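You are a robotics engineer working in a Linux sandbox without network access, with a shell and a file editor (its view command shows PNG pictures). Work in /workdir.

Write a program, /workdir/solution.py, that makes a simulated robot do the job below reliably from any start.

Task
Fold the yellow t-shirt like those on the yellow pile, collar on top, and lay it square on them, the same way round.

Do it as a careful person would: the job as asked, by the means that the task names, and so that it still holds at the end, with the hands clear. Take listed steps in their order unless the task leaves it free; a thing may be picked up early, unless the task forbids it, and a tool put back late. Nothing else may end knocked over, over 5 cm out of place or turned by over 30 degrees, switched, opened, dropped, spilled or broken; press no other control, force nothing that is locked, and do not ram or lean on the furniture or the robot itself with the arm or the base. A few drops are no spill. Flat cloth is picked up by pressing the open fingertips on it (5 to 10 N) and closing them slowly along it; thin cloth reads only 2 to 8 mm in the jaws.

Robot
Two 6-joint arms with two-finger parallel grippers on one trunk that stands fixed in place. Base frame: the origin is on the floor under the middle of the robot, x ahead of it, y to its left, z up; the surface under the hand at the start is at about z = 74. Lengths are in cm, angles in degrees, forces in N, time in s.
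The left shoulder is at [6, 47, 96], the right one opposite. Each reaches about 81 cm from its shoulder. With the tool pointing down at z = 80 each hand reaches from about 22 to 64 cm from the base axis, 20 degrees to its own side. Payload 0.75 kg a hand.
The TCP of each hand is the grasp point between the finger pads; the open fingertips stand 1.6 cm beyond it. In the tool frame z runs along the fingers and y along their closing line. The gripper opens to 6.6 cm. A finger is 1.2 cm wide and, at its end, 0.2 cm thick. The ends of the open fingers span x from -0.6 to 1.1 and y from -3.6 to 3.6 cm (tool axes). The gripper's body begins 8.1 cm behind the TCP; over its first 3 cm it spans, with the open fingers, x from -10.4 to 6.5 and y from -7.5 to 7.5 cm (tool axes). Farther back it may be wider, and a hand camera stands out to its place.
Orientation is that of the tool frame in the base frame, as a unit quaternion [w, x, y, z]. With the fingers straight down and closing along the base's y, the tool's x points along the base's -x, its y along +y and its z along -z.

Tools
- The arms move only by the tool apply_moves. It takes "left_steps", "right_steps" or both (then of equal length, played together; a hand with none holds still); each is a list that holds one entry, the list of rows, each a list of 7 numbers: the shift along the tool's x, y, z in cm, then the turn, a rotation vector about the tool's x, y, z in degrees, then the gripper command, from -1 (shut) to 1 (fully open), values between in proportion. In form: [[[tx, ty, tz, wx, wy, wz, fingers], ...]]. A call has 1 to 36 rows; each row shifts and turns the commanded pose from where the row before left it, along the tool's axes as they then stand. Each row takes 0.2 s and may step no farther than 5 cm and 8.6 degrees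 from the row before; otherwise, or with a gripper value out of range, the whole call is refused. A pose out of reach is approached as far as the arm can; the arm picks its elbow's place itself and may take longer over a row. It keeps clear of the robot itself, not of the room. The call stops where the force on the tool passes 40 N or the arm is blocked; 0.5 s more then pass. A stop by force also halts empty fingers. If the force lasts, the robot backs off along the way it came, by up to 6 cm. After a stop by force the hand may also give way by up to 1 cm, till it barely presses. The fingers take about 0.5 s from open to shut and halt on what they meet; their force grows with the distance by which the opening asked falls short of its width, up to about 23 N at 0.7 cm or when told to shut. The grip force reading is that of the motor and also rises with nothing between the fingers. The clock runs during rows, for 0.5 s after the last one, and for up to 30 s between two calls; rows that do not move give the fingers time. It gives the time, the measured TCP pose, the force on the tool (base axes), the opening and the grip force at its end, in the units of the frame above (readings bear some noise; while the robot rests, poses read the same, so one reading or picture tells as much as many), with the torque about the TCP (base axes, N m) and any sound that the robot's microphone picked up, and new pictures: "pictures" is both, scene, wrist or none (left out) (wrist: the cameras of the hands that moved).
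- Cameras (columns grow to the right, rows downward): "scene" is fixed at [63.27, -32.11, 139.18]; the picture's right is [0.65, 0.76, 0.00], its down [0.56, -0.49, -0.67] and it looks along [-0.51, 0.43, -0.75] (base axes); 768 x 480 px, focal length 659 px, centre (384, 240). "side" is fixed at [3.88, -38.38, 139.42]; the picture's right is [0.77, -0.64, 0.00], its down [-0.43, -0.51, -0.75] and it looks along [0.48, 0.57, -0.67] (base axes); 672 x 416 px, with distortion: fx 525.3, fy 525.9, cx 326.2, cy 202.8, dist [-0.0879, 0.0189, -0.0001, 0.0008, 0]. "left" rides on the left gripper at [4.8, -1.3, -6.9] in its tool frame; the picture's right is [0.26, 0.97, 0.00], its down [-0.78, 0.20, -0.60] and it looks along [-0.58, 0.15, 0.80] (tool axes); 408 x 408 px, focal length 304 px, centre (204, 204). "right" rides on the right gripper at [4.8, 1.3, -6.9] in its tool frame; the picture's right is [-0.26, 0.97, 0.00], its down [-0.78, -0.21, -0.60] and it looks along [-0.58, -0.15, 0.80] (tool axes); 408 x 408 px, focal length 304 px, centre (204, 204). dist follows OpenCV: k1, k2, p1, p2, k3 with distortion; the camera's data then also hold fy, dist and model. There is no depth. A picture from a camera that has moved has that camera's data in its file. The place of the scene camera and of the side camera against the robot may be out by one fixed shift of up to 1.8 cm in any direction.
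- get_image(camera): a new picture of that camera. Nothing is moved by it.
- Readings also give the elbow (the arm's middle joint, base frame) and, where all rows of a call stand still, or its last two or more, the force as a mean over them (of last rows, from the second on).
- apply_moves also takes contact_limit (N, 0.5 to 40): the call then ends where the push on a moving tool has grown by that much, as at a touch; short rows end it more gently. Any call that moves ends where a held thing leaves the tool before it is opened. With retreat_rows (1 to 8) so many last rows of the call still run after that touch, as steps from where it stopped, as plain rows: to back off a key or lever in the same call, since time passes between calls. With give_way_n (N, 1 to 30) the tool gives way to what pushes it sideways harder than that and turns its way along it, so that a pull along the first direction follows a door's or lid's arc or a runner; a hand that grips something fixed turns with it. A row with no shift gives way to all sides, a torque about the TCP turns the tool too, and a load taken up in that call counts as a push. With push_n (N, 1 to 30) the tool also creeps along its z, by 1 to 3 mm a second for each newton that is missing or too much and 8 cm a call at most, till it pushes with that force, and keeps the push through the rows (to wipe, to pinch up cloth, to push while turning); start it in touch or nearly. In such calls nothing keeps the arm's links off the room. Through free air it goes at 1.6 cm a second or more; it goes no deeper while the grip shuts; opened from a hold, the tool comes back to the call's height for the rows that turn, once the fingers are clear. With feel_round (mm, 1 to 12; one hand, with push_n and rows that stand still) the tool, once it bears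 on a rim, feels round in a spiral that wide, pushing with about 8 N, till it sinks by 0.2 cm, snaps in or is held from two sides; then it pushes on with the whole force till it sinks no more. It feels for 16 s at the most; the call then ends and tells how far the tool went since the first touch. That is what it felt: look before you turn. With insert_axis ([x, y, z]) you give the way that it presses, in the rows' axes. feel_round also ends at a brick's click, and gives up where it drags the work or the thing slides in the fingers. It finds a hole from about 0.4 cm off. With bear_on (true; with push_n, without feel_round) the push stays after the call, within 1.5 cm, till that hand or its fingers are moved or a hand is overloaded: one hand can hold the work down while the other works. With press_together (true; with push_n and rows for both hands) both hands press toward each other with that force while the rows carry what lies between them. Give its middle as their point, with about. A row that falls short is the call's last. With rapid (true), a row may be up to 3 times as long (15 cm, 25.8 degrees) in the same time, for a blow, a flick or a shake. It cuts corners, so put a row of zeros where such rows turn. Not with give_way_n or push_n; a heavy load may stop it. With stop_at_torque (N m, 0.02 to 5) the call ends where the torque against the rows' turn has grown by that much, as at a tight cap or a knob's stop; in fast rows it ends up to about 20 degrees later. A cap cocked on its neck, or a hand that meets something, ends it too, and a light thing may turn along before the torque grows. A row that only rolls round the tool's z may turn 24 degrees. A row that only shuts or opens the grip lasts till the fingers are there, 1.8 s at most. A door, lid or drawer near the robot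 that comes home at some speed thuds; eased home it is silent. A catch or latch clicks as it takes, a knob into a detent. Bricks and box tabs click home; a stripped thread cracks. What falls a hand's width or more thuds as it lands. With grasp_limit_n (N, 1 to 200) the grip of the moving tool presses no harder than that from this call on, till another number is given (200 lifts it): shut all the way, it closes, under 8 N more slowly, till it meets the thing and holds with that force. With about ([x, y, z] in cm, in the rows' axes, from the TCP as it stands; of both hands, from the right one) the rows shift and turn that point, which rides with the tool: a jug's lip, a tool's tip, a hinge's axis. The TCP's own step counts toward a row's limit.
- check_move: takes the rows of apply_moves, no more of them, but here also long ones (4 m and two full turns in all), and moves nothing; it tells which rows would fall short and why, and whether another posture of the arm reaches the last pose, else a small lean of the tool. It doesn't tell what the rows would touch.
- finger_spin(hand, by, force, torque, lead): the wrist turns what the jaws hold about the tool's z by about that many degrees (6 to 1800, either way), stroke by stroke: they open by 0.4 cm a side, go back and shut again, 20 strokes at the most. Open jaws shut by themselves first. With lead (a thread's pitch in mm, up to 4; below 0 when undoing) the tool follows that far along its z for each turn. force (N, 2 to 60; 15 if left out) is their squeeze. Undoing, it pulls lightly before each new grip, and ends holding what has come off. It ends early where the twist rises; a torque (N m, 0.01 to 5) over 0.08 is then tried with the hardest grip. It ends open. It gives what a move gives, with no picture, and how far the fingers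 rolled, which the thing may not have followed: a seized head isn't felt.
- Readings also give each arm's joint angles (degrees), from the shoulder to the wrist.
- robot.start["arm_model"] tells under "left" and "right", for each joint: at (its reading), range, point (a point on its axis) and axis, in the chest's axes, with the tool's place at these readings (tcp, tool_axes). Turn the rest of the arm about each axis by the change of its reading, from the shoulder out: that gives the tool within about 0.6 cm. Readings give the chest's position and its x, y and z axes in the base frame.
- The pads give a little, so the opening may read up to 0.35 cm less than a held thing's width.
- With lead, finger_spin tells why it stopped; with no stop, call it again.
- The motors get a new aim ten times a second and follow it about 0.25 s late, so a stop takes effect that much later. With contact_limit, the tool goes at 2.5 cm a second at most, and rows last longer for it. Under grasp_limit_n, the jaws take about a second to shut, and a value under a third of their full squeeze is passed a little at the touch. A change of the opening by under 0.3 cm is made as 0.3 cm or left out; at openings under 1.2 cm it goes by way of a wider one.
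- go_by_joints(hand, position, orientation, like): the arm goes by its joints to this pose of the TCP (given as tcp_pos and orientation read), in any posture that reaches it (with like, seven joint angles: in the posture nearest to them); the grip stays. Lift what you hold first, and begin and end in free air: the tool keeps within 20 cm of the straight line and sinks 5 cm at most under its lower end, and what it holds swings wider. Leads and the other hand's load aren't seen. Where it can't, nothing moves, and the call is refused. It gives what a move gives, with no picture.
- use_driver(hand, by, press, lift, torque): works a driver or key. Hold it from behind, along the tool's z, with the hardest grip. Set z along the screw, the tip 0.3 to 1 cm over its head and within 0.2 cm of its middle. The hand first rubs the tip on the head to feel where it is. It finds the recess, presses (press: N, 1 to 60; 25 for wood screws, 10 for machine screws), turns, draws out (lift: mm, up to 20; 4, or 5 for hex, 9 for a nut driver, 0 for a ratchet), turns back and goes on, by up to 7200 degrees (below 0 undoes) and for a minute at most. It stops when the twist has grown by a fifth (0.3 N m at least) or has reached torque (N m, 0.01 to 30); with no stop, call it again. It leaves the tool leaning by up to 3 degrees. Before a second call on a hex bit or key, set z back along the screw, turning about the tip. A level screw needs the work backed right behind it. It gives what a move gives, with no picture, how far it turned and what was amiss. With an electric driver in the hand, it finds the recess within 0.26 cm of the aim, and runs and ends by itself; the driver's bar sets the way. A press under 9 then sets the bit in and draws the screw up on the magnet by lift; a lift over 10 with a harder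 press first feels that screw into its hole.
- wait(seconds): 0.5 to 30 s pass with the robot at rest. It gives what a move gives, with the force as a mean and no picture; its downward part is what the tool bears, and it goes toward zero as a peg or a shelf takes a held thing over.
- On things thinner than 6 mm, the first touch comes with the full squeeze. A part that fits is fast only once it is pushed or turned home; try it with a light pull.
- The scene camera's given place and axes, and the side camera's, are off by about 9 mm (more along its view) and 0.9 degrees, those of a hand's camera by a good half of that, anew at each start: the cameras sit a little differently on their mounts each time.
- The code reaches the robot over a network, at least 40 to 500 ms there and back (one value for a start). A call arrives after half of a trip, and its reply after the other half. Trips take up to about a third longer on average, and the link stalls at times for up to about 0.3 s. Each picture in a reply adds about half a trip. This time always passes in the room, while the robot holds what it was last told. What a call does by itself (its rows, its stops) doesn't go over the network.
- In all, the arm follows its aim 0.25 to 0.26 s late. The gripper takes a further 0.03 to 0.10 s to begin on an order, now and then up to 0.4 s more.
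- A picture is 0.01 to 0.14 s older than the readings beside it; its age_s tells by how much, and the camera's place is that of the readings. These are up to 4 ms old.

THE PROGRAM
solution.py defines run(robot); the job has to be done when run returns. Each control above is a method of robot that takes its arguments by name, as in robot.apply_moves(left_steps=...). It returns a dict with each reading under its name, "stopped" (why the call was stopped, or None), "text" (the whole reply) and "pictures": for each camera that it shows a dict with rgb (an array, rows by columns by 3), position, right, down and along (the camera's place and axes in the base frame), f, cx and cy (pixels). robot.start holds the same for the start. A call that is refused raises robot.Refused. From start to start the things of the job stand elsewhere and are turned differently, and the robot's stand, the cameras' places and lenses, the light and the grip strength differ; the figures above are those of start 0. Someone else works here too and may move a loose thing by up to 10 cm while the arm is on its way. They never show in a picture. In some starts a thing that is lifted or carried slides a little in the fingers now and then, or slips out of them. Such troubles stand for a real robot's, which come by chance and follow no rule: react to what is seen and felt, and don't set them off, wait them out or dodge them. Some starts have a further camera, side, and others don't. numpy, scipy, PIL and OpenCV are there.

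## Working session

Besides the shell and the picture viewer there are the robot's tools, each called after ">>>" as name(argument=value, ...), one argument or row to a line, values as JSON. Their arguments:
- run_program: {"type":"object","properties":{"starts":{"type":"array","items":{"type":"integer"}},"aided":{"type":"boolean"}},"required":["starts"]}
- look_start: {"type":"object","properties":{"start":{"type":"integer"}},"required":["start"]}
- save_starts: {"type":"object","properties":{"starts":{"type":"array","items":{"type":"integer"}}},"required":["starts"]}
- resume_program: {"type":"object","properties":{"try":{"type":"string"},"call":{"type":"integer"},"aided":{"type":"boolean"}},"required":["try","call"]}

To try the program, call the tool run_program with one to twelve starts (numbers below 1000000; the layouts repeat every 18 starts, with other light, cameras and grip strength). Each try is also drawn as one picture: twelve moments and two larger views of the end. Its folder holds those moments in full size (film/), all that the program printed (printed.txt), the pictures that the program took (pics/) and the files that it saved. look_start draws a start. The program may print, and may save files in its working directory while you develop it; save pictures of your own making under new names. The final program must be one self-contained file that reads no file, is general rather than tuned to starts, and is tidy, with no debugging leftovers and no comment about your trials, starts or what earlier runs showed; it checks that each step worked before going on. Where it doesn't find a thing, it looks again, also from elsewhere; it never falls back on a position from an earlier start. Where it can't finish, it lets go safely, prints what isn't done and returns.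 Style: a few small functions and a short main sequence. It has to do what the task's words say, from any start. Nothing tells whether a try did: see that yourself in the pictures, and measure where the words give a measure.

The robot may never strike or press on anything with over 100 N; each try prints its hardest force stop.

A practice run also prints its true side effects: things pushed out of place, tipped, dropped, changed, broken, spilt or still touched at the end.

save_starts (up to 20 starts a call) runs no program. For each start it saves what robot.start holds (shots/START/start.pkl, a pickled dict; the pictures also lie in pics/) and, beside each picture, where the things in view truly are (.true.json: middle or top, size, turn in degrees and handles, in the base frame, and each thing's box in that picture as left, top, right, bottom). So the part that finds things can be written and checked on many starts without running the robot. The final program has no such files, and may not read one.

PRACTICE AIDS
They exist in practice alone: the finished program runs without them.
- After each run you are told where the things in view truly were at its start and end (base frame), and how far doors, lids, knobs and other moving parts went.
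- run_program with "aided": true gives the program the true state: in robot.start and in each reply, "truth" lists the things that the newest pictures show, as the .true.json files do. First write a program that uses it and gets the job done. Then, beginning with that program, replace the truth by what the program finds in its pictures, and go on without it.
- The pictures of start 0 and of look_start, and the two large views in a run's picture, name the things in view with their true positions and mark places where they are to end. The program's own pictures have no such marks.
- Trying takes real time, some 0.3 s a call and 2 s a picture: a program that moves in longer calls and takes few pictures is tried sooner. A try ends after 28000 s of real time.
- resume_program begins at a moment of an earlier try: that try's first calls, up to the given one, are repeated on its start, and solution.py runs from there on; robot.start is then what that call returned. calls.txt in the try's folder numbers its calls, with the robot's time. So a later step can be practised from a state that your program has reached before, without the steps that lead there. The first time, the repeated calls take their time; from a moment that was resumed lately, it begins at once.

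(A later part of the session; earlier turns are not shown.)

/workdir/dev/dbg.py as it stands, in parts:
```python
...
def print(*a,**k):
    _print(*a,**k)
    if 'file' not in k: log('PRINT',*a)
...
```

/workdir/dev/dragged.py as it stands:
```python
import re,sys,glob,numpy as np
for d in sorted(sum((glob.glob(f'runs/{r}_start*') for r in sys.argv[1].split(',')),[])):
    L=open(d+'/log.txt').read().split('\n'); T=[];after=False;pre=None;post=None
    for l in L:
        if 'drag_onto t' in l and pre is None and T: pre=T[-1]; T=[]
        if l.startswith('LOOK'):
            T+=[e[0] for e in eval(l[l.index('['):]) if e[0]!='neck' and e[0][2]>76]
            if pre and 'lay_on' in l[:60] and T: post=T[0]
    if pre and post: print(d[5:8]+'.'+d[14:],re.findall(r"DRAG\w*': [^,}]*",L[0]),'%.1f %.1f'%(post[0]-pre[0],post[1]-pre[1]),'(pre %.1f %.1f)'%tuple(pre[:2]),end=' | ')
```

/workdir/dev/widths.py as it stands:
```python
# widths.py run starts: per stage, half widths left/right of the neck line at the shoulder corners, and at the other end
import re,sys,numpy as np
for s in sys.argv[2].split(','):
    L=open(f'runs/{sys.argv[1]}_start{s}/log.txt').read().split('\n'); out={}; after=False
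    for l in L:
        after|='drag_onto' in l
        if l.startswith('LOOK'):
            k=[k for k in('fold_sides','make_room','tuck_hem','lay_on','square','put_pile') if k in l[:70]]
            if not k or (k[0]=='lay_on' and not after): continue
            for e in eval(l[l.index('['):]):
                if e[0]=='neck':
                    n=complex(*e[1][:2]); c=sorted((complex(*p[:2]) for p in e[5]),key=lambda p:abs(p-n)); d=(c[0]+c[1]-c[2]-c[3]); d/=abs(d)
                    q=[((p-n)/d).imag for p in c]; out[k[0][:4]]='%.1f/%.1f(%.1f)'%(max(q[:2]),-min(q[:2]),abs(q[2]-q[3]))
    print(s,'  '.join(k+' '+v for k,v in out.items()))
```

```bash
cd /workdir; cat dev/dbg.py; cat dev/var.py; cat dev/mk.sh; cat dev/score.py; cat dev/pick.py
```

```text
# ================= DEBUG LAYER
import sys, pickle, traceback
np.set_printoptions(precision=1, suppress=True, linewidth=200)
KEYS={(63.3, -32.1, 139.2): 0, (65.6, -29.2, 135.3): 1, (60.6, -45.7, 122.9): 2, (59.2, 38.2, 129.1): 3, (1.4, -37.3, 138.0): 4, (1.8, 29.3, 142.8): 5, (70.2, 1.2, 140.8): 6, (3.6, 32.7, 144.5): 7, (65.9, 41.5, 122.8): 8, (-10.4, 39.6, 125.4): 9, (3.0, -36.6, 133.7): 10, (66.1, 36.2, 124.5): 11, (65.2, 22.4, 140.3): 12, (27.5, 48.4, 132.5): 13, (-4.5, 45.8, 125.4): 14, (66.5, -8.4, 142.6): 15, (55.2, 42.6, 131.5): 16, (68.5, 11.3, 139.8): 17, (7.2, -40.0, 140.8): 18, (1.4, 34.6, 140.4): 19, (-2.0, 33.8, 134.9): 20, (-12.8, -45.1, 123.6): 21, (71.1, 4.4, 144.5): 22, (34.7, 52.7, 132.5): 23, (6.4, 35.1, 143.0): 24, (-6.3, 36.5, 130.1): 25, (66.8, 16.1, 140.6): 26, (64.0, -15.5, 143.1): 27, (61.7, -20.4, 140.5): 28, (62.0, -32.9, 143.4): 29, (38.0, -46.5, 129.4): 30, (-2.4, 50.6, 121.9): 31, (65.7, 30.2, 134.2): 32, (-10.6, 43.7, 123.8): 33, (2.5, -30.4, 141.9): 34, (-1.4, -30.6, 140.5): 35}
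PILES={0:(37.2,-45.5,-57),1:(42.4,-41.2,-121),2:(34.1,-44,-75),3:(44.6,-45.1,-113),4:(57.6,-51.8,-117),5:(38.7,-43.3,-117),6:(50.4,-37.5,-76),7:(46,-45,-71),8:(39.8,-42.4,-120),9:(44.9,-42.2,-114),10:(37.8,-45.2,-109),11:(58.3,-47.7,-89),12:(41.6,-41.2,-82),13:(35.8,-37.7,-58),14:(37.1,-38.7,-88),15:(51.7,-41.6,-113),16:(39,-47.8,-103),17:(36.3,-45,-118)}
def log(*a):
    with open('log.txt','a') as f: print(*a,file=f)
def joints(h,p):
    M=rotation(p).as_matrix(); w=p[:3]-21.6*M[:,2]-[6,47*SIDE[h],96]; d=np.linalg.norm(w); L1,L2=30.58,30.0
    az=np.arctan2(w[1],w[0]); e=np.array([np.cos(az),np.sin(az),0]); s=np.array([-e[1],e[0],0])
    el=np.arcsin(w[2]/d)+np.arccos(np.clip((L1*L1+d*d-L2*L2)/(2*L1*d),-1,1))
    f=w-L1*(np.cos(el)*e+[0,0,np.sin(el)]); f/=np.linalg.norm(f)
    a,b,c=Rot.from_matrix(np.stack([np.cross(s,f),s,f],1).T@M).as_euler('ZYZ',degrees=True)
    return np.array([-SIDE[h]*np.degrees(az),78.7-np.degrees(el),d,-SIDE[h]*a,b,-SIDE[h]*c,w[0]+6])
class D: n=0; sheet=[]; truth=[]; views=None; calls=0
def caller():
    return '/'.join([f.name for f in traceback.extract_stack() if f.name not in('run','send','go','_send','caller','_run','<module>','follow','views_','main','<lambda>','search','_push','_hover','_pile','_cloth','look','_fitted') and 'solution' in f.filename][-3:])
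def _send(s,path,options,old=Arms.send):
    tag=caller(); err=''; D.calls+=1
    for h,ps in path.items():
        J=np.array([joints(h,p) for p in [s.aim[h]]+ps])
        if J[:,2].max()>59.8 or abs(J[:,5]).max()>168 or J[:,4].max()>122 or abs(np.diff(J[:,[3,5]],axis=0)).max()>25 or J[:,1].max()>69 or J[:,6].min()<21.5: log('LIMIT',tag,h,J.min(0),J.max(0))
    want={h:ps[-1] for h,ps in path.items()}
    try: return old(s,path,options)
    except Trouble as e: err=str(e)[:170]; raise
    finally:
        D.truth=s.reply.get('truth') or D.truth
        sh=re.search(r'\w+ hand out of reach.*',s.reply['text']); err+=sh[0][:200] if sh else ''
        for h in path: log(f"{D.calls:3d} {tag} t={s.reply['time_s']:.0f} {h[0]}",want[h],'off',(s.reading(h,want[h])-want[h])[:6],'F',np.array(s.reply[h+'_contact_force']),'w',s.width(h),err and 'ERR '+err)
        if options.get('pictures')=='both': log('SNAP',D.calls,[(t['neck'],t['own_corners']) if 'neck' in t else (t['centre'][:2],t['yaw']) for t in s.reply.get('truth',[]) if 'shirt' in t['name']])
        if tag.endswith('shut_on') and want[h][GRIP]<-.9: log('PINCH',{h[0]:s.width(h) for h in path})
Arms.send=_send
def top(views,z=74.5,x=(14,86),y=(-64,34),k=5):
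    G=np.arange(x[1],x[0],-1/k)[:,None]+1j*np.arange(y[1],y[0],-1/k)[None,:]; out=np.zeros(G.shape+(3,)); W=np.zeros(G.shape)+1e-9
    for v in views:
        p=v.pixel(G,z); c=v.camera()[0]; w=(sample(v.hidden,p)==0)/(abs(G-c[0]-1j*c[1])**2+50**2)**4*1e14
        im=v.picture['rgb'].astype('f'); im=im*190/np.median(im[...,0][v.yellow]) if v.yellow.any() else im
        out+=cv2.remap(im,p.real.astype('f'),p.imag.astype('f'),cv2.INTER_CUBIC)*w[...,None]; W+=w
    im=np.clip(out/W[...,None],0,255).astype(np.uint8)
    for a in range(20,90,10):
        for b in range(-60,40,10): cv2.circle(im,(int((y[1]-b)*k),int((x[1]-a)*k)),1,(0,0,255),-1)
    return im
def views_(s,*a,old=Eyes.views,**k):
    V=old(s,*a,**k); D.views=V; D.n+=1
    cv2.imwrite(f'L{D.n:02d}.png',top(V,74.5 if 'pile' not in caller()[-5:] or 'first_look' in caller() else 78.7)[:,:,::-1])
    t=[(t['centre'],t['yaw']) if 'yaw' in t else ('neck',t['neck'],'own',t['own_corners'],'cor',t['corners'],'top',t['top_z'],t['lies_open']) for t in D.truth if 'shirt' in t['name']]
    log(f'LOOK {D.n} call {D.calls}',caller(),t); return V
Eyes.views=views_
def _match(views,guess,top,sweep=45,old=match_pile):
    F,sc=old(views,guess,top,sweep); log('PILE',f'{sc:.2f} {F.origin:.1f} {angle(F.direction):.1f}'); return F,sc
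match_pile=_match
def _calib(views,old=calibrate):
    r=old(views); log('CALIB',round(r,2),*[v.error for v in views]); return r
calibrate=_calib
def profile(shape,F):
    L=F.local(shape.cells); us=np.arange(3,43,5.5); s=[L.imag[abs(L.real-u)<.5] for u in us]
    log('PROF',f'{F.origin:.1f} {angle(F.direction):.1f} u {L.real.min():.1f} {L.real.max():.1f}','lo',np.array([a.min() if len(a) else 0 for a in s]),'hi',np.array([a.max() if len(a) else 0 for a in s]))
def wrap(name,fn):
    old=globals()[name]; globals()[name]=lambda *a,**k: fn(old,*a,**k)
def _fitted(s,points,outside,keep=lambda local:slice(None),old=Frame.fitted):
    F=old(s,points,outside,keep); log('FIT',caller(),f'{F.origin:.1f} {angle(F.direction):.1f} misfit {F.misfit:.2f} from {s.origin:.1f} {angle(s.direction):.1f}'); return F
Frame.fitted=_fitted
def _cloth(s,grips=(1,),old=Eyes.cloth):
    S=old(s,grips); v=np.ptp(S.cells.imag)>np.ptp(S.cells.real)-8; F=Frame(S.middle,-1j if v else -1); L=F.local(S.cells)
    profile(S,Frame(F.world(L.real.min()+1.5),F.direction)); log('BREADTH',round(S.breadth(F.direction),1)); return S
Eyes.cloth=_cloth
def _strip(s,*a,old=Strip.__init__,**k):
    old(s,*a,**k); log('STRIP',f'{s.frame.origin:.1f} {angle(-s.frame.direction):.1f} L {s.length:.1f} w {s.width:.1f}')
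Strip.__init__=_strip
def _push(old,arms,p,lean):
    log('PUSH',min(reversed(HANDS),key=p.strain)[0],f'{p.start.origin:.1f} {angle(p.start.direction):.0f} > {p.end.origin:.1f} {angle(p.end.direction):.0f} chord {p.chord:.1f} off {p.offset:.1f} cost {p.cost(lambda p:0):.1f}'); old(arms,p,lean)
wrap('push_pile',_push)
_print=print
def print(*a,**k):
    _print(*a,**k)
    if 'file' not in k: log('PRINT',*a)
def _hover(s,spots,*a,old=Arms.hover):
    if 'turn' in caller(): log('TURN',{h[0]:p for h,p in spots.items()})
    old(s,spots,*a)
Arms.hover=_hover
_run=run
def run(robot):
    k=KEYS.get(tuple(robot.start['pictures']['scene']['position'].round(1)),-1)
    v=VARIANTS.get(k,{}); globals().update(v); log('VARIANT',k,v)
    try: _run(robot)
    except Exception: log('CRASH',traceback.format_exc()[-600:])
B=[(12,11,-15),(5,10.5,-10),(-2,6.5,0)]; C=[(12,12.5,-15),(4,12,-10),(-3,7,0)]
VARIANTS={0:dict(),11:dict(),15:dict(),12:dict(TUCK_LIFT=6),1:dict(DRAG=B),2:dict(DRAG=B),4:dict(DRAG=B),14:dict(DRAG=B,TUCK_LIFT=6),
 3:dict(DRAG=C),16:dict(DRAG=C),17:dict(DRAG=C,TUCK_LIFT=6),13:dict(DRAG=C)}
cd /workdir; cat dev/main.py dev/dbg.py dev/var.py > solution.py
# score.py run starts : packet in the frame of the top pile shirt when laid (L) and at the end (E)
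import sys,re,numpy as np
for s in sys.argv[2].split(','):
    L=open(f'/workdir/runs/{sys.argv[1]}_start{s}/log.txt').read().split('\n'); rows=[]; after=False; pin=[]; T=None; first=''
    for l in L:
        if l.startswith('PINCH'): pin.append('/'.join(re.findall(r'[\d.]+',l)))
        if 'drag_onto' in l: after=True
        if l.startswith('LOOK') and after:
            n=T=None
            for e in eval(l[l.index('['):]):
                if e[0]=='neck': n=e
                elif e[0][2]>76: T=(complex(*e[0][:2]),e[1]+90)
            if n and T:
                f=lambda p:(complex(*p[:2])-T[0])/np.exp(1j*np.radians(T[1]))
                c=sorted((f(p) for p in n[5]),key=np.angle)
                first=first or f'laid {f(n[1]):.1f}'.replace('j',''); rows.append((f'neck {f(n[1]):.1f} cor '+' '.join(f'{q:.1f}' for q in c)+f' hem {f(n[3][0]):.0f} {f(n[3][1]):.0f} top {n[7]} {n[8]} @{T[0].imag:.0f}').replace('j',''))
    print(s,' '.join(pin) if len(sys.argv)>3 else '',first,rows[-1] if rows else '')
# pick.py run starts tag[,tag] [width]: ortho looks chosen by stage. tags: spin f1 f2 turn shove tuck dock laid end
import sys,glob,re,cv2,os,numpy as np
run,starts,tags=sys.argv[1],sys.argv[2].split(','),sys.argv[3].split(','); W=int(sys.argv[4]) if len(sys.argv)>4 else 1900
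if os.path.exists('/tmp/a.png'): os.remove('/tmp/a.png')
BOX=dict(spin=(18,73,-26,28),f1=(28,74,-24,28),f2=(30,58,-24,27),turn=(22,74,-14,14),shove=(32,85,-13,13),tuck=(40,85,-13,13),dock=(30,84,-13,13),laid=(16,48,-16,16))
ims=[]
for s in starts:
    d=f'/workdir/runs/{run}_start{s}'; L=open(d+'/log.txt').read().split('\n')
    looks=[(int(m[1]),m[2]) for m in (re.match(r'LOOK (\d+) call \d+ (\S+)',l) for l in L) if m]
    for t in tags:
        key,i=dict(spin=('crosswise',-1),f1=('fold_sides',0),f2=('fold_sides',-1),turn=('collar_away',-1),shove=('make_room',-1),tuck=('tuck_hem',-1),dock=('lay_on',0),laid=('lay_on',-1),end=('',-1))[t]
        try: n=[k for k,c in looks if key in c][i]
        except IndexError: continue
        im=cv2.imread(f'{d}/L{n:02d}.png')
        if t=='end':
            p=complex(re.findall(r'PILE [\d.]+ ([\d.]+[+-][\d.]+j)',' '.join(L))[-1]); b=(p.real-17,p.real+17,p.imag-17,p.imag+17)
        else: b=BOX[t]
        o=cv2.warpAffine(im,np.array([[1,0,-(34-b[3])*5],[0,1,-(86-b[1])*5]],float),(int((b[3]-b[2])*5),int((b[1]-b[0])*5)))
        if t in('laid','end'): o=cv2.resize(o,None,fx=1.45,fy=1.45,interpolation=cv2.INTER_CUBIC)
        if t=='f2': o=np.ascontiguousarray(np.rot90(o,-1))
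        cv2.putText(o,f'{s} {t}',(2,12),0,.45,(0,0,200),1); ims.append(o)
H=max(i.shape[0] for i in ims); rows=[[]]
for i in ims:
    if sum(j.shape[1] for j in rows[-1])+i.shape[1]>W: rows.append([])
    rows[-1].append(np.pad(i,((0,H-i.shape[0]),(0,0),(0,0))))
rows=[np.hstack(r) for r in rows]; w=max(r.shape[1] for r in rows)
cv2.imwrite('/tmp/a.png',np.vstack([np.pad(r,((0,0),(0,w-r.shape[1]),(0,0))) for r in rows]))
```

```bash
cd /workdir; python3 dev/score.py 024 0,11,15,12,1,2,4,14,3,16,17,13; python3 dev/dragged.py 024
```

```text
0  laid 12.3-2.1 neck 12.5-2.4 cor -8.9-8.9 11.1-10.6 11.1+8.9 -8.2+7.3 hem 11+2 6-4 top 82.1 0.27 @-47
11  laid 9.4+1.8 neck 9.4+1.6 cor -10.5-8.1 9.2-7.9 6.5+13.1 -11.9+10.1 hem 5+12 8-1 top 81.4 0.29 @-13
15  laid 9.5+1.5 neck 9.6+1.1 cor -12.1-8.0 9.5-7.9 8.1+9.9 -12.5+8.1 hem 5+10 5-3 top 82.6 0.3 @-38
12  laid 11.5-0.4 neck 11.6-0.3 cor -11.3-7.9 11.9-8.0 9.7+10.3 -11.7+7.9 hem 4+5 2-1 top 81.9 0.29 @-41
1  laid 11.5-0.4 neck 11.5-0.6 cor -9.3-8.7 10.4-9.7 10.2+10.1 -8.4+8.4 hem 7+5 10-2 top 82.1 0.27 @-41
2  laid 9.6-0.8 neck 9.7-0.9 cor -11.5-8.5 8.8-9.7 7.9+9.4 -12.5+9.1 hem 6+7 2-6 top 81.9 0.29 @-44
4  laid 11.8+1.8 neck 11.9+1.1 cor -9.6-8.1 10.7-8.5 10.5+10.7 -9.0+9.1 hem 5+4 3-4 top 82.5 0.29 @-18
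14  laid 11.3+1.3 neck 11.4+0.9 cor -10.3-8.1 11.2-7.7 9.4+10.6 -10.4+8.3 hem 1+8 8-2 top 81.8 0.28 @-39
3  laid 8.9-1.6 neck 8.9-2.2 cor -13.7-9.3 7.8-10.9 7.6+8.6 -12.5+7.7 hem 5+3 3-6 top 81.8 0.3 @-45
16  laid 9.1+0.1 neck 9.4-0.3 cor -11.3-8.0 8.7-8.9 8.4+9.6 -11.5+9.1 hem 6+4 6-4 top 82.2 0.28 @-48
17  laid 9.5+1.0 neck 9.5+0.7 cor -11.8-7.2 8.1-9.6 9.0+9.6 -11.9+7.9 hem 3+4 6-1 top 82.1 0.27 @-45
13  laid 10.8+1.8 neck 10.9+1.3 cor -10.8-8.3 10.1-8.6 9.1+11.1 -10.6+9.5 hem 8+4 2-6 top 81.7 0.3 @-38
024.0 [] -1.5 10.4 (pre 31.1 -11.4) | 024.1 ["DRAG': [(12"] -1.7 10.0 (pre 30.9 -10.9) | 024.11 [] -0.2 8.0 (pre 34.4 -8.2) | 024.12 [] -1.4 3.9 (pre 32.1 -4.6) | 024.13 ["DRAG': [(12"] -0.4 17.3 (pre 31.9 -18.2) | 024.14 ["DRAG': [(12"] -1.8 -0.2 (pre 32.2 -1.1) | 024.15 [] -0.7 17.3 (pre 33.4 -16.5) | 024.16 ["DRAG': [(12"] -0.5 0.0 (pre 32.5 -1.4) | 024.17 ["DRAG': [(12"] 0.0 0.0 (pre 31.0 1.2) | 024.2 ["DRAG': [(12"] -0.3 0.0 (pre 32.3 -1.8) | 024.4 ["DRAG': [(12"] -2.6 -0.1 (pre 31.4 1.3) | 
```

```bash
cd /workdir; python3 dev/pick.py 024 0,11,15,12,1,2,4,14,3,16,17,13 laid,end 1900
```

```text
(no output)
```

View /tmp/a.png

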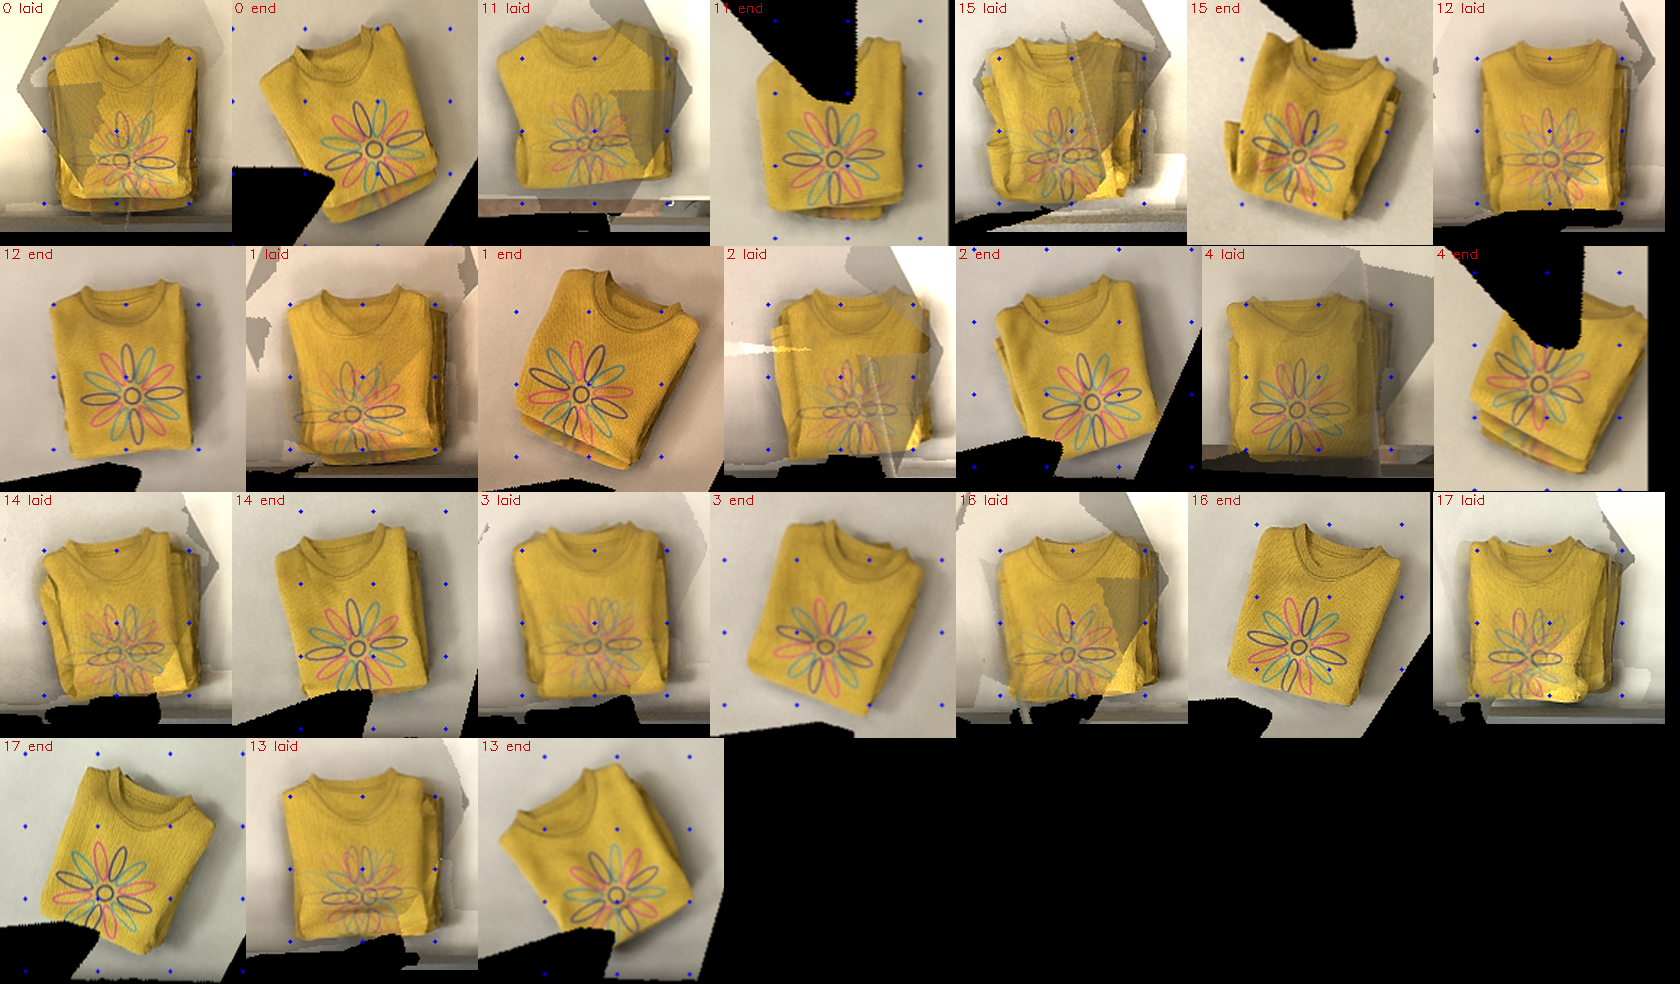

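```bash
cd /workdir; ls runs/024_start0 runs/024_start0/film; grep -h -E "ERR|PRINT" runs/024_start{11,1,17,4}/log.txt | cut -c1-330; python3 dev/widths.py 024 0,11,15,12,1,2,4,14,3,16,17,13
```

```text
runs/024_start0:
L01.png
L02.png
L03.png
L04.png
L05.png
L06.png
L07.png
L08.png
L09.png
L10.png
L11.png
L12.png
L13.png
L14.png
L15.png
L16.png
L17.png
calls.txt
film
film.png
log.txt
pics
printed.txt
solution.py

runs/024_start0/film:
00_0s.png
01_25s.png
02_51s.png
03_70s.png
04_89s.png
05_109s.png
06_132s.png
07_161s.png
08_194s.png
09_232s.png
10_273s.png
11_310s.png
 52 take/pinch/shut_on t=143 l [ 48.5   6.5  74.6 -89.7  -1.3  23.9  -1. ] off [ 0.3 -0.4  0.   0.1  0.3  0.7] F [1.5 0.6 4.5] w 1.15 ERR stopped in row 7 (left hand): the held thing left the tool; the commanded pose is now the measured one
 52 take/pinch/shut_on t=143 r [48.1 -6.7 74.1 89.4  0.5 23.7 -1. ] off [ 0.2  0.6  0.  -0.3 -0.3  0.3] F [1.6 0.8 2.6] w 1.23 ERR stopped in row 7 (left hand): the held thing left the tool; the commanded pose is now the measured one
 58 take/pinch/shut_on t=154 r [48.4 -6.7 74.  89.2  0.3 23.2 -1. ] off [ 0.5  0.  -0.  -0.1 -0.6  0.3] F [-1.3 -1.7  3.8] w 0.0 ERR stopped in row 10 (right hand): the force on the tool passed its limit at 40 N (the readings are from after the stop); the commanded pose is now the measured one
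123 drag_onto/take/pinch t=300 r [58.5 -7.9 75.6 65.4  2.  31.6 -0.2] off [-0.7  0.6 -1.5 -0.2  0.9 -0.3] F [-5.5 -2.6  5.6] w 2.55 ERR stopped in row 3 (right hand): the force on the tool passed its limit at 40 N (the readings are from after the stop); the commanded pose is now the measured one
PRINT A move was cut short: stopped in row 3 (right hand): the force on the tool passed its limit at 40 N (the readings are from after the stop); the commanded pose is now the measured one
 67 slide/push_pile/hover t=190 r [ 40.  -61.8  78.6  76.2  -1.3   3.6   1. ] off [ 0.9  3.2  5.  -0.3  1.5  1.6] F [ 0.4  0.4 -3.2] w 6.6 ERR stopped in row 3 (right hand): the force on the tool passed its limit at 40 N (the readings are from after the stop); the commanded pose is now the measured one
PRINT A move was cut short: stopped in row 3 (right hand): the force on the tool passed its limit at 40 N (the readings are from after the stop); the commanded pose is now the measured one
113 put_pile_back/slide/push_pile t=304 l [ 25.3  11.3  75.2 -86.8  -1.   11.9   1. ] off [-0.2  0.6 -0.5 -0.3 -0.4 -0.8] F [-0.9 -1.1  1.4] w 6.6 ERR left hand out of reach, approached as far as the arm can: row 1 (row 1: the arm would meet the robot's body; short by 0.0 cm and 0.0 degrees)
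115 put_pile_back/slide/push_pile t=310 l [ 25.8  -9.5  74.9 -59.4  -1.3  11.    1. ] off [ -0.3  10.7  -0.1 -16.    0.5   0.5] F [0.8 6.5 0.8] w 6.6 ERR left hand out of reach, approached as far as the arm can: row 13 (row 13: the arm would meet the robot's body; short by 0.3 cm and 1.0 degrees)
116 put_pile_back/slide/push_pile t=311 l [ 25.8  -9.5  74.9 -59.4  -1.3  11.    1. ] off [ -0.3  10.6  -0.1 -16.    0.5   0.6] F [0.8 6.8 2.2] w 6.6 ERR left hand out of reach, approached as far as the arm can: row 1 (row 1: the arm would meet the robot's body; short by 0.8 cm and 1.0 degrees)
117 put_pile_back/slide/push_pile t=312 l [ 25.8  -9.5  74.9 -59.4  -1.3  11.    1. ] off [ -0.3  10.6  -0.1 -16.    0.5   0.6] F [2.3 6.6 1.9] w 6.6 ERR left hand out of reach, approached as far as the arm can: row 1 (row 1: the arm would meet the robot's body; short by 0.9 cm and 1.0 degrees)
118 put_pile_back/slide/push_pile t=312 l [ 25.8  -9.5  74.9 -59.4  -1.3  11.    1. ] off [ -0.3  10.6  -0.1 -16.    0.5   0.6] F [1.3 6.  1.1] w 6.6 ERR left hand out of reach, approached as far as the arm can: row 1 (row 1: the arm would meet the robot's body; short by 0.9 cm and 1.0 degrees)
119 put_pile_back/slide/push_pile t=313 l [ 25.8  -9.5  74.9 -59.4  -1.3  11.    1. ] off [ -0.3  10.6  -0.1 -16.    0.5   0.6] F [2.3 5.9 1.2] w 6.6 ERR left hand out of reach, approached as far as the arm can: row 1 (row 1: the arm would meet the robot's body; short by 0.9 cm and 1.0 degrees)
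120 put_pile_back/slide/push_pile t=314 l [ 25.8  -9.5  74.9 -59.4  -1.3  11.    1. ] off [ -0.3  10.5  -0.1 -16.    0.5   0.6] F [1.2 5.  1.7] w 6.6 ERR left hand out of reach, approached as far as the arm can: row 1 (row 1: the arm would meet the robot's body; short by 0.9 cm and 1.0 degrees)
121 put_pile_back/slide/push_pile t=315 l [ 25.8  -9.5  74.9 -59.4  -1.3  11.    1. ] off [ -0.3  10.5  -0.1 -16.    0.5   0.6] F [ 1.7  5.9 -0.2] w 6.6 ERR left hand out of reach, approached as far as the arm can: row 1 (row 1: the arm would meet the robot's body; short by 0.9 cm and 1.0 degrees)
122 put_pile_back/slide/push_pile t=316 l [ 25.8  -9.5  74.9 -59.4  -1.3  11.    1. ] off [ -0.3  10.5  -0.1 -16.    0.5   0.6] F [0.8 5.7 0.9] w 6.6 ERR left hand out of reach, approached as far as the arm can: row 1 (row 1: the arm would meet the robot's body; short by 0.9 cm and 1.0 degrees)
PRINT A move was cut short: an arm cannot follow its way
101 put_pile_back/slide/push_pile t=305 l [ 25.5  -6.6  75.  -63.9  -0.9  15.8   1. ] off [ -0.1  11.   -0.3 -14.7  -0.4  -0.5] F [-1.1  4.2  1.1] w 6.6 ERR left hand out of reach, approached as far as the arm can: row 13 (row 13: the arm would meet the robot's body; short by 0.8 cm and 1.0 degrees)
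102 put_pile_back/slide/push_pile t=307 l [ 25.5  -6.6  75.  -63.9  -0.9  15.8   1. ] off [  0.1   7.9  -0.2 -11.7   0.    0.3] F [0.6 7.3 1.8] w 6.6 ERR left hand out of reach, approached as far as the arm can: row 4 (row 4: the arm would meet the robot's body; short by 0.5 cm and 1.0 degrees)
103 put_pile_back/slide/push_pile t=308 l [ 25.5  -6.6  75.  -63.9  -0.9  15.8   1. ] off [  0.2   7.3  -0.2 -10.8  -0.    0.2] F [1.9 7.3 0.9] w 6.6 ERR left hand out of reach, approached as far as the arm can: row 2 (row 2: the arm would meet the robot's body; short by 0.6 cm and 1.0 degrees)
104 put_pile_back/slide/push_pile t=309 l [ 25.5  -6.6  75.  -63.9  -0.9  15.8   1. ] off [  0.2   7.1  -0.2 -10.6  -0.    0.2] F [1.5 7.1 3.3] w 6.6 ERR left hand out of reach, approached as far as the arm can: row 1 (row 1: the arm would meet the robot's body; short by 0.7 cm and 1.0 degrees)
105 put_pile_back/slide/push_pile t=310 l [ 25.5  -6.6  75.  -63.9  -0.9  15.8   1. ] off [  0.2   7.   -0.2 -10.7  -0.    0.4] F [ 0.4 -0.5  0.3] w 6.6 ERR stopped in row 1 (left hand): the arm was blocked (hand on the robot's body); the commanded pose is now the measured oneleft hand out of reach, approached as far as the arm 
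PRINT A move was cut short: stopped in row 1 (left hand): the arm was blocked (hand on the robot's body); the commanded pose is now the measured one
PRINT Not done: the pile is not to be seen
0 fold 8.0/8.2(15.6)  make 7.9/8.5(17.4)  tuck 7.9/8.5(16.0)  lay_ 11.2/8.3(16.2)  put_ 11.2/8.2(16.2)
11 fold 7.2/8.5(16.3)  make 8.0/8.9(16.9)  tuck 8.0/8.9(17.1)  lay_ 11.6/9.6(18.4)  put_ 10.6/9.6(18.3)
15 fold 7.7/8.6(16.2)  make 5.5/8.8(16.8)  tuck 7.9/8.7(15.8)  lay_ 9.8/9.1(17.2)  put_ 8.9/9.1(16.0)
12 fold 8.3/7.6(15.9)  make 8.6/7.7(16.2)  tuck 8.5/7.7(15.2)  lay_ 10.7/7.7(16.0)  put_ 10.7/7.7(15.8)
1 fold 7.1/8.3(16.3)  make 7.8/8.4(16.4)  tuck 7.8/8.4(15.9)  lay_ 10.6/8.9(17.4)  put_ 10.8/9.1(17.1)
2 fold 7.7/8.6(17.1)  make 7.9/8.8(18.2)  tuck 7.8/8.7(17.4)  lay_ 10.1/8.9(17.7)  put_ 10.2/8.9(17.5)
4 fold 7.8/8.6(17.0)  make 7.9/8.8(18.1)  tuck 7.8/8.9(17.8)  lay_ 9.7/9.4(17.3)  put_ 8.9/9.4(17.2)
14 fold 7.5/8.4(17.7)  make 7.8/8.7(18.3)  tuck 7.7/8.6(16.9)  lay_ 9.8/8.7(16.4)  put_ 9.8/8.6(16.4)
3 fold 7.5/8.6(16.7)  make 7.7/8.8(18.2)  tuck 7.7/8.6(16.7)  lay_ 10.7/8.9(17.1)  put_ 10.7/8.8(17.0)
16 fold 7.1/8.3(16.4)  make 7.2/8.6(17.5)  tuck 7.1/8.5(16.9)  lay_ 10.1/8.5(18.2)  put_ 9.9/8.5(17.1)
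17 fold 5.3/9.6(14.4)  make 5.3/10.0(15.6)  tuck 5.4/9.7(15.1)  lay_ 8.5/10.5(16.0)  put_ 8.8/10.4(15.1)
13 fold 9.2/8.4(17.8)  make 8.8/8.7(19.0)  tuck 9.3/8.8(18.4)  lay_ 9.9/9.8(18.3)  put_ 9.8/9.8(17.8)
```

```bash
cd /workdir; python3 dev/pushes.py 024 0,11,15,12,1,2,4,14,3,16,17,13 | cut -c1-260
```

```text
0
  r 37.3-45.7 34 >33.1-33.4 3 ch 13.0-0.0 | 33.5,-33.1,2T 33.6,-33.7,2B | seen 33.0-33.0 4.2
  r 33.0-33.0 4 >31.8-10.6 3 ch 22.4-0.3 | 31.1,-11.4,4T 31.1,-11.5,4B | seen 30.7-11.5 6.6
  r 30.7-11.5 7 >31.8-0.1 1 ch 11.3-1.9 | 29.6,-1.0,2T | seen 30.4-1.0 3.1
  l 30.5-1.3 1 >30.8-16.8 1 ch 15.5+0.0 | 29.4,-15.2,-4T 30.8,-15.3,-3B | seen 30.6-15.5 -4.9
  r 30.6-15.5 -5 >33.9-38.5 22 ch 23.2-0.3 | 32.7,-38.6,19T 34.0,-38.0,19B | seen 34.3-38.8 18.2
  r 34.3-38.8 18 >37.3-45.7 27 ch 7.6+0.0 | 35.0,-46.7,23T 36.2,-46.3,23B | seen 36.9-47.0 22.4
11
  r 57.0-48.3 -1 >50.8-31.5 42 ch 18.0-0.0 |  | seen 50.2-33.0 43.6
  r 50.2-33.0 44 >39.5-21.8 44 ch 15.5-0.0 | 40.2,-21.4,45T 40.5,-22.4,43B | seen 40.1-22.3 43.6
  r 40.1-22.3 44 >32.0-7.3 9 ch 17.0+0.6 | 34.4,-8.2,5T 34.7,-8.5,3B | seen 33.6-9.0 4.5
  r 33.6-9.0 5 >31.8+0.7 0 ch 9.8+1.4 | 34.2,-0.2,1T | seen 33.8-0.8 0.4
  l 33.2+0.9 5 >38.3-13.8 33 ch 15.5+0.0 | 39.6,-13.4,34T 38.8,-13.5,29B | seen 38.3-13.6 35.3
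  r 38.3-13.6 35 >53.1-35.9 29 ch 26.8+0.6 |  | seen 53.1-35.7 24.4
  r 53.1-35.7 24 >57.0-48.3 6 ch 13.3+0.5 |  | seen 55.8-48.1 -1.6
15
  r 51.4-41.1 -24 >31.8-35.0 -11 ch 20.5-0.0 | 31.9,-34.7,-19T 32.6,-35.9,-19B | seen 31.4-34.4 -17.7
  r 31.4-34.4 -18 >32.9-16.2 9 ch 18.2-0.1 | 33.4,-16.5,9T 34.9,-16.2,9B | seen 33.2-16.5 10.5
  r 33.2-16.5 10 >31.8+1.7 -2 ch 18.3+0.0 | 32.7,0.8,-1T | seen 31.8+0.4 1.8
  l 31.4+1.0 4 >36.5-14.5 30 ch 16.3+0.4 | 38.6,-13.1,33T 39.0,-12.6,33B | seen 37.8-13.6 37.6
  r 37.8-13.6 38 >43.5-25.3 14 ch 13.0+0.0 | 43.5,-23.9,11T 44.4,-22.6,11B | seen 42.6-24.1 15.7
  r 42.6-24.1 16 >43.8-38.5 -14 ch 14.5+1.0 | 43.7,-38.1,-19T | seen 43.4-36.3 -15.5
  r 43.4-36.3 -16 >51.4-41.1 -24 ch 9.2-1.9 |  | seen 51.1-39.5 -19.3
12
  r 40.9-41.0 9 >36.0-26.3 28 ch 15.5-0.0 | 36.3,-25.8,28T 36.4,-27.0,26B | seen 35.7-25.6 28.3
  r 35.7-25.6 28 >29.9-3.3 1 ch 23.0-0.0 | 31.4,-4.5,-1T | seen 29.7-4.6 0.1
  r 29.7-4.6 0 >31.8+0.2 0 ch 4.9-2.1 |  | seen 29.9-0.6 0.0
  l 29.9-0.6 0 >29.9-6.1 0 ch 5.5+0.0 | 32.1,-4.6,-3T | seen 30.7-4.4 0.0
  r 30.7-4.4 0 >31.8+0.2 0 ch 4.6-1.1 | 30.7,-0.7,-1T | seen 31.4-0.6 0.6
  l 29.9-0.9 1 >33.5-18.5 22 ch 18.0+0.0 | 34.6,-16.6,19T 35.9,-16.0,19B | seen 34.5-16.3 21.2
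  r 34.5-16.3 21 >40.9-41.0 9 ch 25.6-0.3 | 40.6,-40.7,3T 42.1,-40.0,3B | seen 41.0-39.7 5.4
1
  r 42.0-41.7 -32 >39.7-46.7 -18 ch 5.5+0.0 | 40.3,-46.5,-16T 40.1,-46.3,-20B | seen 39.8-47.2 -16.8
  r 39.8-47.2 -17 >36.5-23.5 30 ch 24.0+0.6 | 40.3,-46.5,-16T | seen 40.1-46.9 -16.4
  r 40.1-46.9 -16 >36.5-23.5 30 ch 23.6+0.8 | 35.6,-26.9,35T 36.1,-28.0,29B | seen 35.9-27.8 33.1
  r 35.9-27.8 33 >30.7-10.6 1 ch 18.0-0.0 | 30.9,-10.9,5T 31.1,-11.7,1B | seen 30.4-11.6 4.5
  r 30.4-11.6 4 >31.8-0.2 0 ch 11.3-1.9 | 29.2,-0.9,5T | seen 30.9-1.0 5.2
  l 29.7-1.3 3 >34.1-16.2 31 ch 15.5+0.0 | 30.5,-8.0,15T 32.4,-6.6,11B | seen 31.4-7.7 13.9
  r 31.4-7.7 14 >38.4-27.0 26 ch 20.5+0.0 | 38.6,-27.4,29T 39.9,-25.9,25B | seen 39.8-27.7 28.9
  r 39.8-27.7 29 >41.1-44.5 -18 ch 16.9-0.4 | 39.7,-44.2,-20T 41.8,-43.8,-23B | seen 40.7-45.1 -19.7
  r 40.7-45.1 -20 >42.0-41.7 -25 ch 3.7+0.1 | 41.1,-41.0,-25T 42.4,-42.2,-25B | seen 42.0-41.8 -24.6
2
  r 33.3-44.4 15 >31.0-16.7 -3 ch 27.8-0.7 | 31.7,-16.6,-1T 31.5,-17.5,-2B | seen 30.7-16.8 -1.4
  r 30.7-16.8 -1 >31.8-1.2 1 ch 15.6-1.0 | 32.3,-1.8,3T | seen 30.9-2.1 3.7
  l 30.1-1.9 8 >30.9-14.9 -0 ch 13.0+0.0 | 32.8,-14.3,-6T 33.0,-13.7,-3B | seen 31.5-14.0 -5.1
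  r 31.5-14.0 -5 >31.8-36.6 5 ch 22.5+0.3 | 33.3,-36.8,1T 33.5,-35.5,3B | seen 32.0-36.7 2.1
  r 32.0-36.7 2 >33.3-44.4 15 ch 7.8+0.1 | 34.7,-44.4,14T 34.5,-43.1,16B | seen 33.4-44.6 15.0
4
  r 56.5-52.0 -28 >53.7-56.7 -32 ch 5.5+0.0 |  | seen 54.6-55.3 -34.9
  r 54.6-55.3 -35 >29.5-42.8 -18 ch 28.0-0.0 | 29.9,-39.7,-15T 30.0,-40.4,-17B | seen 28.8-39.8 -15.4
  r 28.8-39.8 -15 >31.6-14.0 4 ch 26.0-0.2 | 31.2,-14.1,6T 31.9,-14.3,6B | seen 31.0-14.4 7.2
  r 31.0-14.4 7 >31.8+1.5 -3 ch 15.9-1.3 | 31.4,1.3,-1T | seen 30.8+1.1 -1.3
  l 30.8+1.1 -1 >35.4-16.3 31 ch 18.0+0.0 | 33.8,-17.5,35T 35.2,-16.0,30B | seen 34.3-16.9 33.8
  r 34.3-16.9 34 >44.3-31.8 34 ch 18.0+0.0 |  | seen 44.0-30.7 37.6
  r 44.0-30.7 38 >49.4-50.5 -7 ch 20.5+0.0 |  | seen 49.5-49.5 -4.7
  r 49.5-49.5 -5 >49.2-48.8 -19 ch 0.6+0.5 |  | seen 50.0-48.9 -18.3
  r 50.0-48.9 -18 >56.5-52.0 -28 ch 7.2-0.2 |  | seen 56.6-51.5 -26.3
14
  r 35.8-38.7 3 >33.2-15.7 10 ch 23.2+0.2 | 33.8,-16.1,13T 33.9,-16.3,11B | seen 33.3-16.2 11.9
  r 33.3-16.2 12 >31.8-0.3 0 ch 15.9-0.2 | 32.2,-1.1,4T | seen 31.5-1.3 3.2
  l 30.5-1.0 7 >32.5-16.4 7 ch 15.5+0.0 | 32.5,-15.3,4T 34.2,-14.3,5B | seen 33.0-14.8 4.7
  r 33.0-14.8 5 >35.8-38.7 10 ch 24.1-0.1 | 35.5,-38.6,7T 37.2,-37.2,8B | seen 35.6-37.6 10.3
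3
  r 43.5-45.2 -23 >42.5-48.1 -16 ch 3.0+0.0 | 44.0,-47.6,-15T | seen 42.9-47.6 -15.2
  r 42.9-47.6 -15 >40.3-27.3 30 ch 20.5-0.0 | 39.6,-27.6,35T | seen 38.9-28.7 34.1
  r 38.9-28.7 34 >32.2-9.4 5 ch 20.4-0.2 | 34.1,-9.5,5T 34.3,-10.0,2B | seen 33.1-10.2 4.2
  r 33.1-10.2 4 >31.8+1.0 3 ch 11.3+0.5 |  | seen 32.4+0.5 6.8
  l 31.5-0.1 5 >36.5-14.5 30 ch 15.2+0.5 | 38.0,-12.5,31T 37.9,-12.9,28B | seen 36.5-14.6 29.0
  r 36.5-14.6 29 >43.7-37.2 5 ch 23.7+0.2 |  | seen 43.6-37.0 1.7
  r 43.6-37.0 2 >43.5-45.2 -16 ch 8.2+0.9 | 44.6,-44.7,-18T | seen 42.3-45.1 -19.7
16
  r 38.1-47.8 -14 >36.6-27.3 22 ch 20.5-0.0 | 36.6,-27.7,25T 36.8,-28.8,23B | seen 35.9-28.5 24.6
  r 35.9-28.5 25 >31.9-11.4 3 ch 17.6-0.2 | 32.9,-12.0,6T 32.9,-12.3,5B | seen 32.1-12.4 5.6
  r 32.1-12.4 6 >31.8-0.9 1 ch 11.5-0.3 | 32.5,-1.4,4T | seen 31.5-1.7 3.9
  l 30.4-1.0 8 >34.9-15.8 26 ch 15.5+0.0 | 37.2,-13.6,29T 37.0,-13.5,25B | seen 36.0-14.0 27.8
  r 36.0-14.0 28 >40.1-37.5 -8 ch 23.8+0.0 | 40.9,-37.4,-8T 41.1,-37.2,-10B | seen 39.8-36.6 -8.1
  r 39.8-36.6 -8 >38.1-47.8 -14 ch 11.3+0.4 | 38.6,-48.4,-16T 38.8,-47.7,-18B | seen 37.4-47.6 -16.6
17
  r 35.6-44.4 -29 >34.3-47.1 -22 ch 3.0+0.0 | 35.5,-47.2,-22T 35.2,-46.8,-26B | seen 34.7-46.4 -21.1
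  r 34.7-46.4 -21 >35.4-30.9 16 ch 15.5-0.0 | 34.7,-30.8,17T 35.2,-30.8,10B | seen 33.5-30.8 16.1
  r 33.5-30.8 16 >30.0-10.6 4 ch 20.5-0.0 | 30.0,-10.8,10T 30.5,-11.1,6B | seen 28.8-10.7 6.5
  r 28.8-10.7 7 >31.8+1.5 -4 ch 12.2-3.3 | 31.0,1.2,1T | seen 29.9+1.3 -2.0
  l 30.1+1.2 -3 >33.1-14.0 25 ch 15.5+0.0 | 32.7,-7.7,16T 32.8,-7.1,13B | seen 31.7-7.4 12.0
  r 31.7-7.4 12 >35.2-19.9 20 ch 13.0+0.0 | 36.4,-20.0,22T 36.3,-18.9,19B | seen 35.2-19.5 20.3
  r 35.2-19.5 20 >36.9-39.1 -12 ch 19.6+0.2 | 37.0,-39.7,-11T 37.4,-39.1,-15B | seen 36.0-38.4 -12.1
  r 36.0-38.4 -12 >35.6-44.4 -22 ch 5.9+1.4 | 35.9,-45.1,-21T 36.3,-43.9,-25B | seen 35.1-43.6 -21.9
13
  r 35.3-38.5 33 >30.7-18.1 -3 ch 20.8-0.7 | 31.9,-18.2,-4T 31.6,-19.2,-4B | seen 31.4-18.1 -4.0
  r 31.4-18.1 -4 >31.8-0.2 1 ch 18.0+0.2 | 31.5,-0.9,1T | seen 31.8-0.8 2.1
  l 31.8-0.5 3 >31.3-16.0 -7 ch 15.5+0.0 | 31.3,-14.4,-10T 32.0,-14.7,-8B | seen 31.6-14.1 -10.3
  r 31.6-14.1 -10 >32.5-31.0 16 ch 16.9+0.1 | 32.3,-31.0,13T 33.0,-29.9,14B | seen 32.5-30.3 16.1
  r 32.5-30.3 16 >35.3-38.5 33 ch 8.6-0.8 | 35.2,-38.2,29T 35.5,-37.7,28B | seen 35.5-37.9 33.3
```

```bash
cd /workdir; python3 -c "
import cv2
im=cv2.imread('runs/024_start0/film.png'); print(im.shape)
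im=cv2.imread('runs/024_start0/film/11_310s.png'); print(im.shape)"; ls runs/024_start0/pics | head -50; cat runs/024_start0/printed.txt | tail -20
```

```text
(1000, 1280, 3)
(400, 640, 3)
000_left.json
000_left.png
000_right.json
000_right.png
000_scene.json
000_scene.png
000_side.json
000_side.png
002_right.json
002_right.png
005_left.json
005_left.png
005_right.json
005_right.png
014_left.json
014_left.png
014_right.json
014_right.png
026_left.json
026_left.png
026_right.json
026_right.png
038_left.json
038_left.png
038_right.json
038_right.png
048_left.json
048_left.png
048_right.json
048_right.png
050_left.json
050_left.png
050_right.json
050_right.png
058_left.json
058_left.png
058_right.json
058_right.png
060_left.json
060_left.png
060_right.json
060_right.png
072_left.json
072_left.png
072_right.json
072_right.png
073_left.json
073_left.png
073_right.json
073_right.png
```

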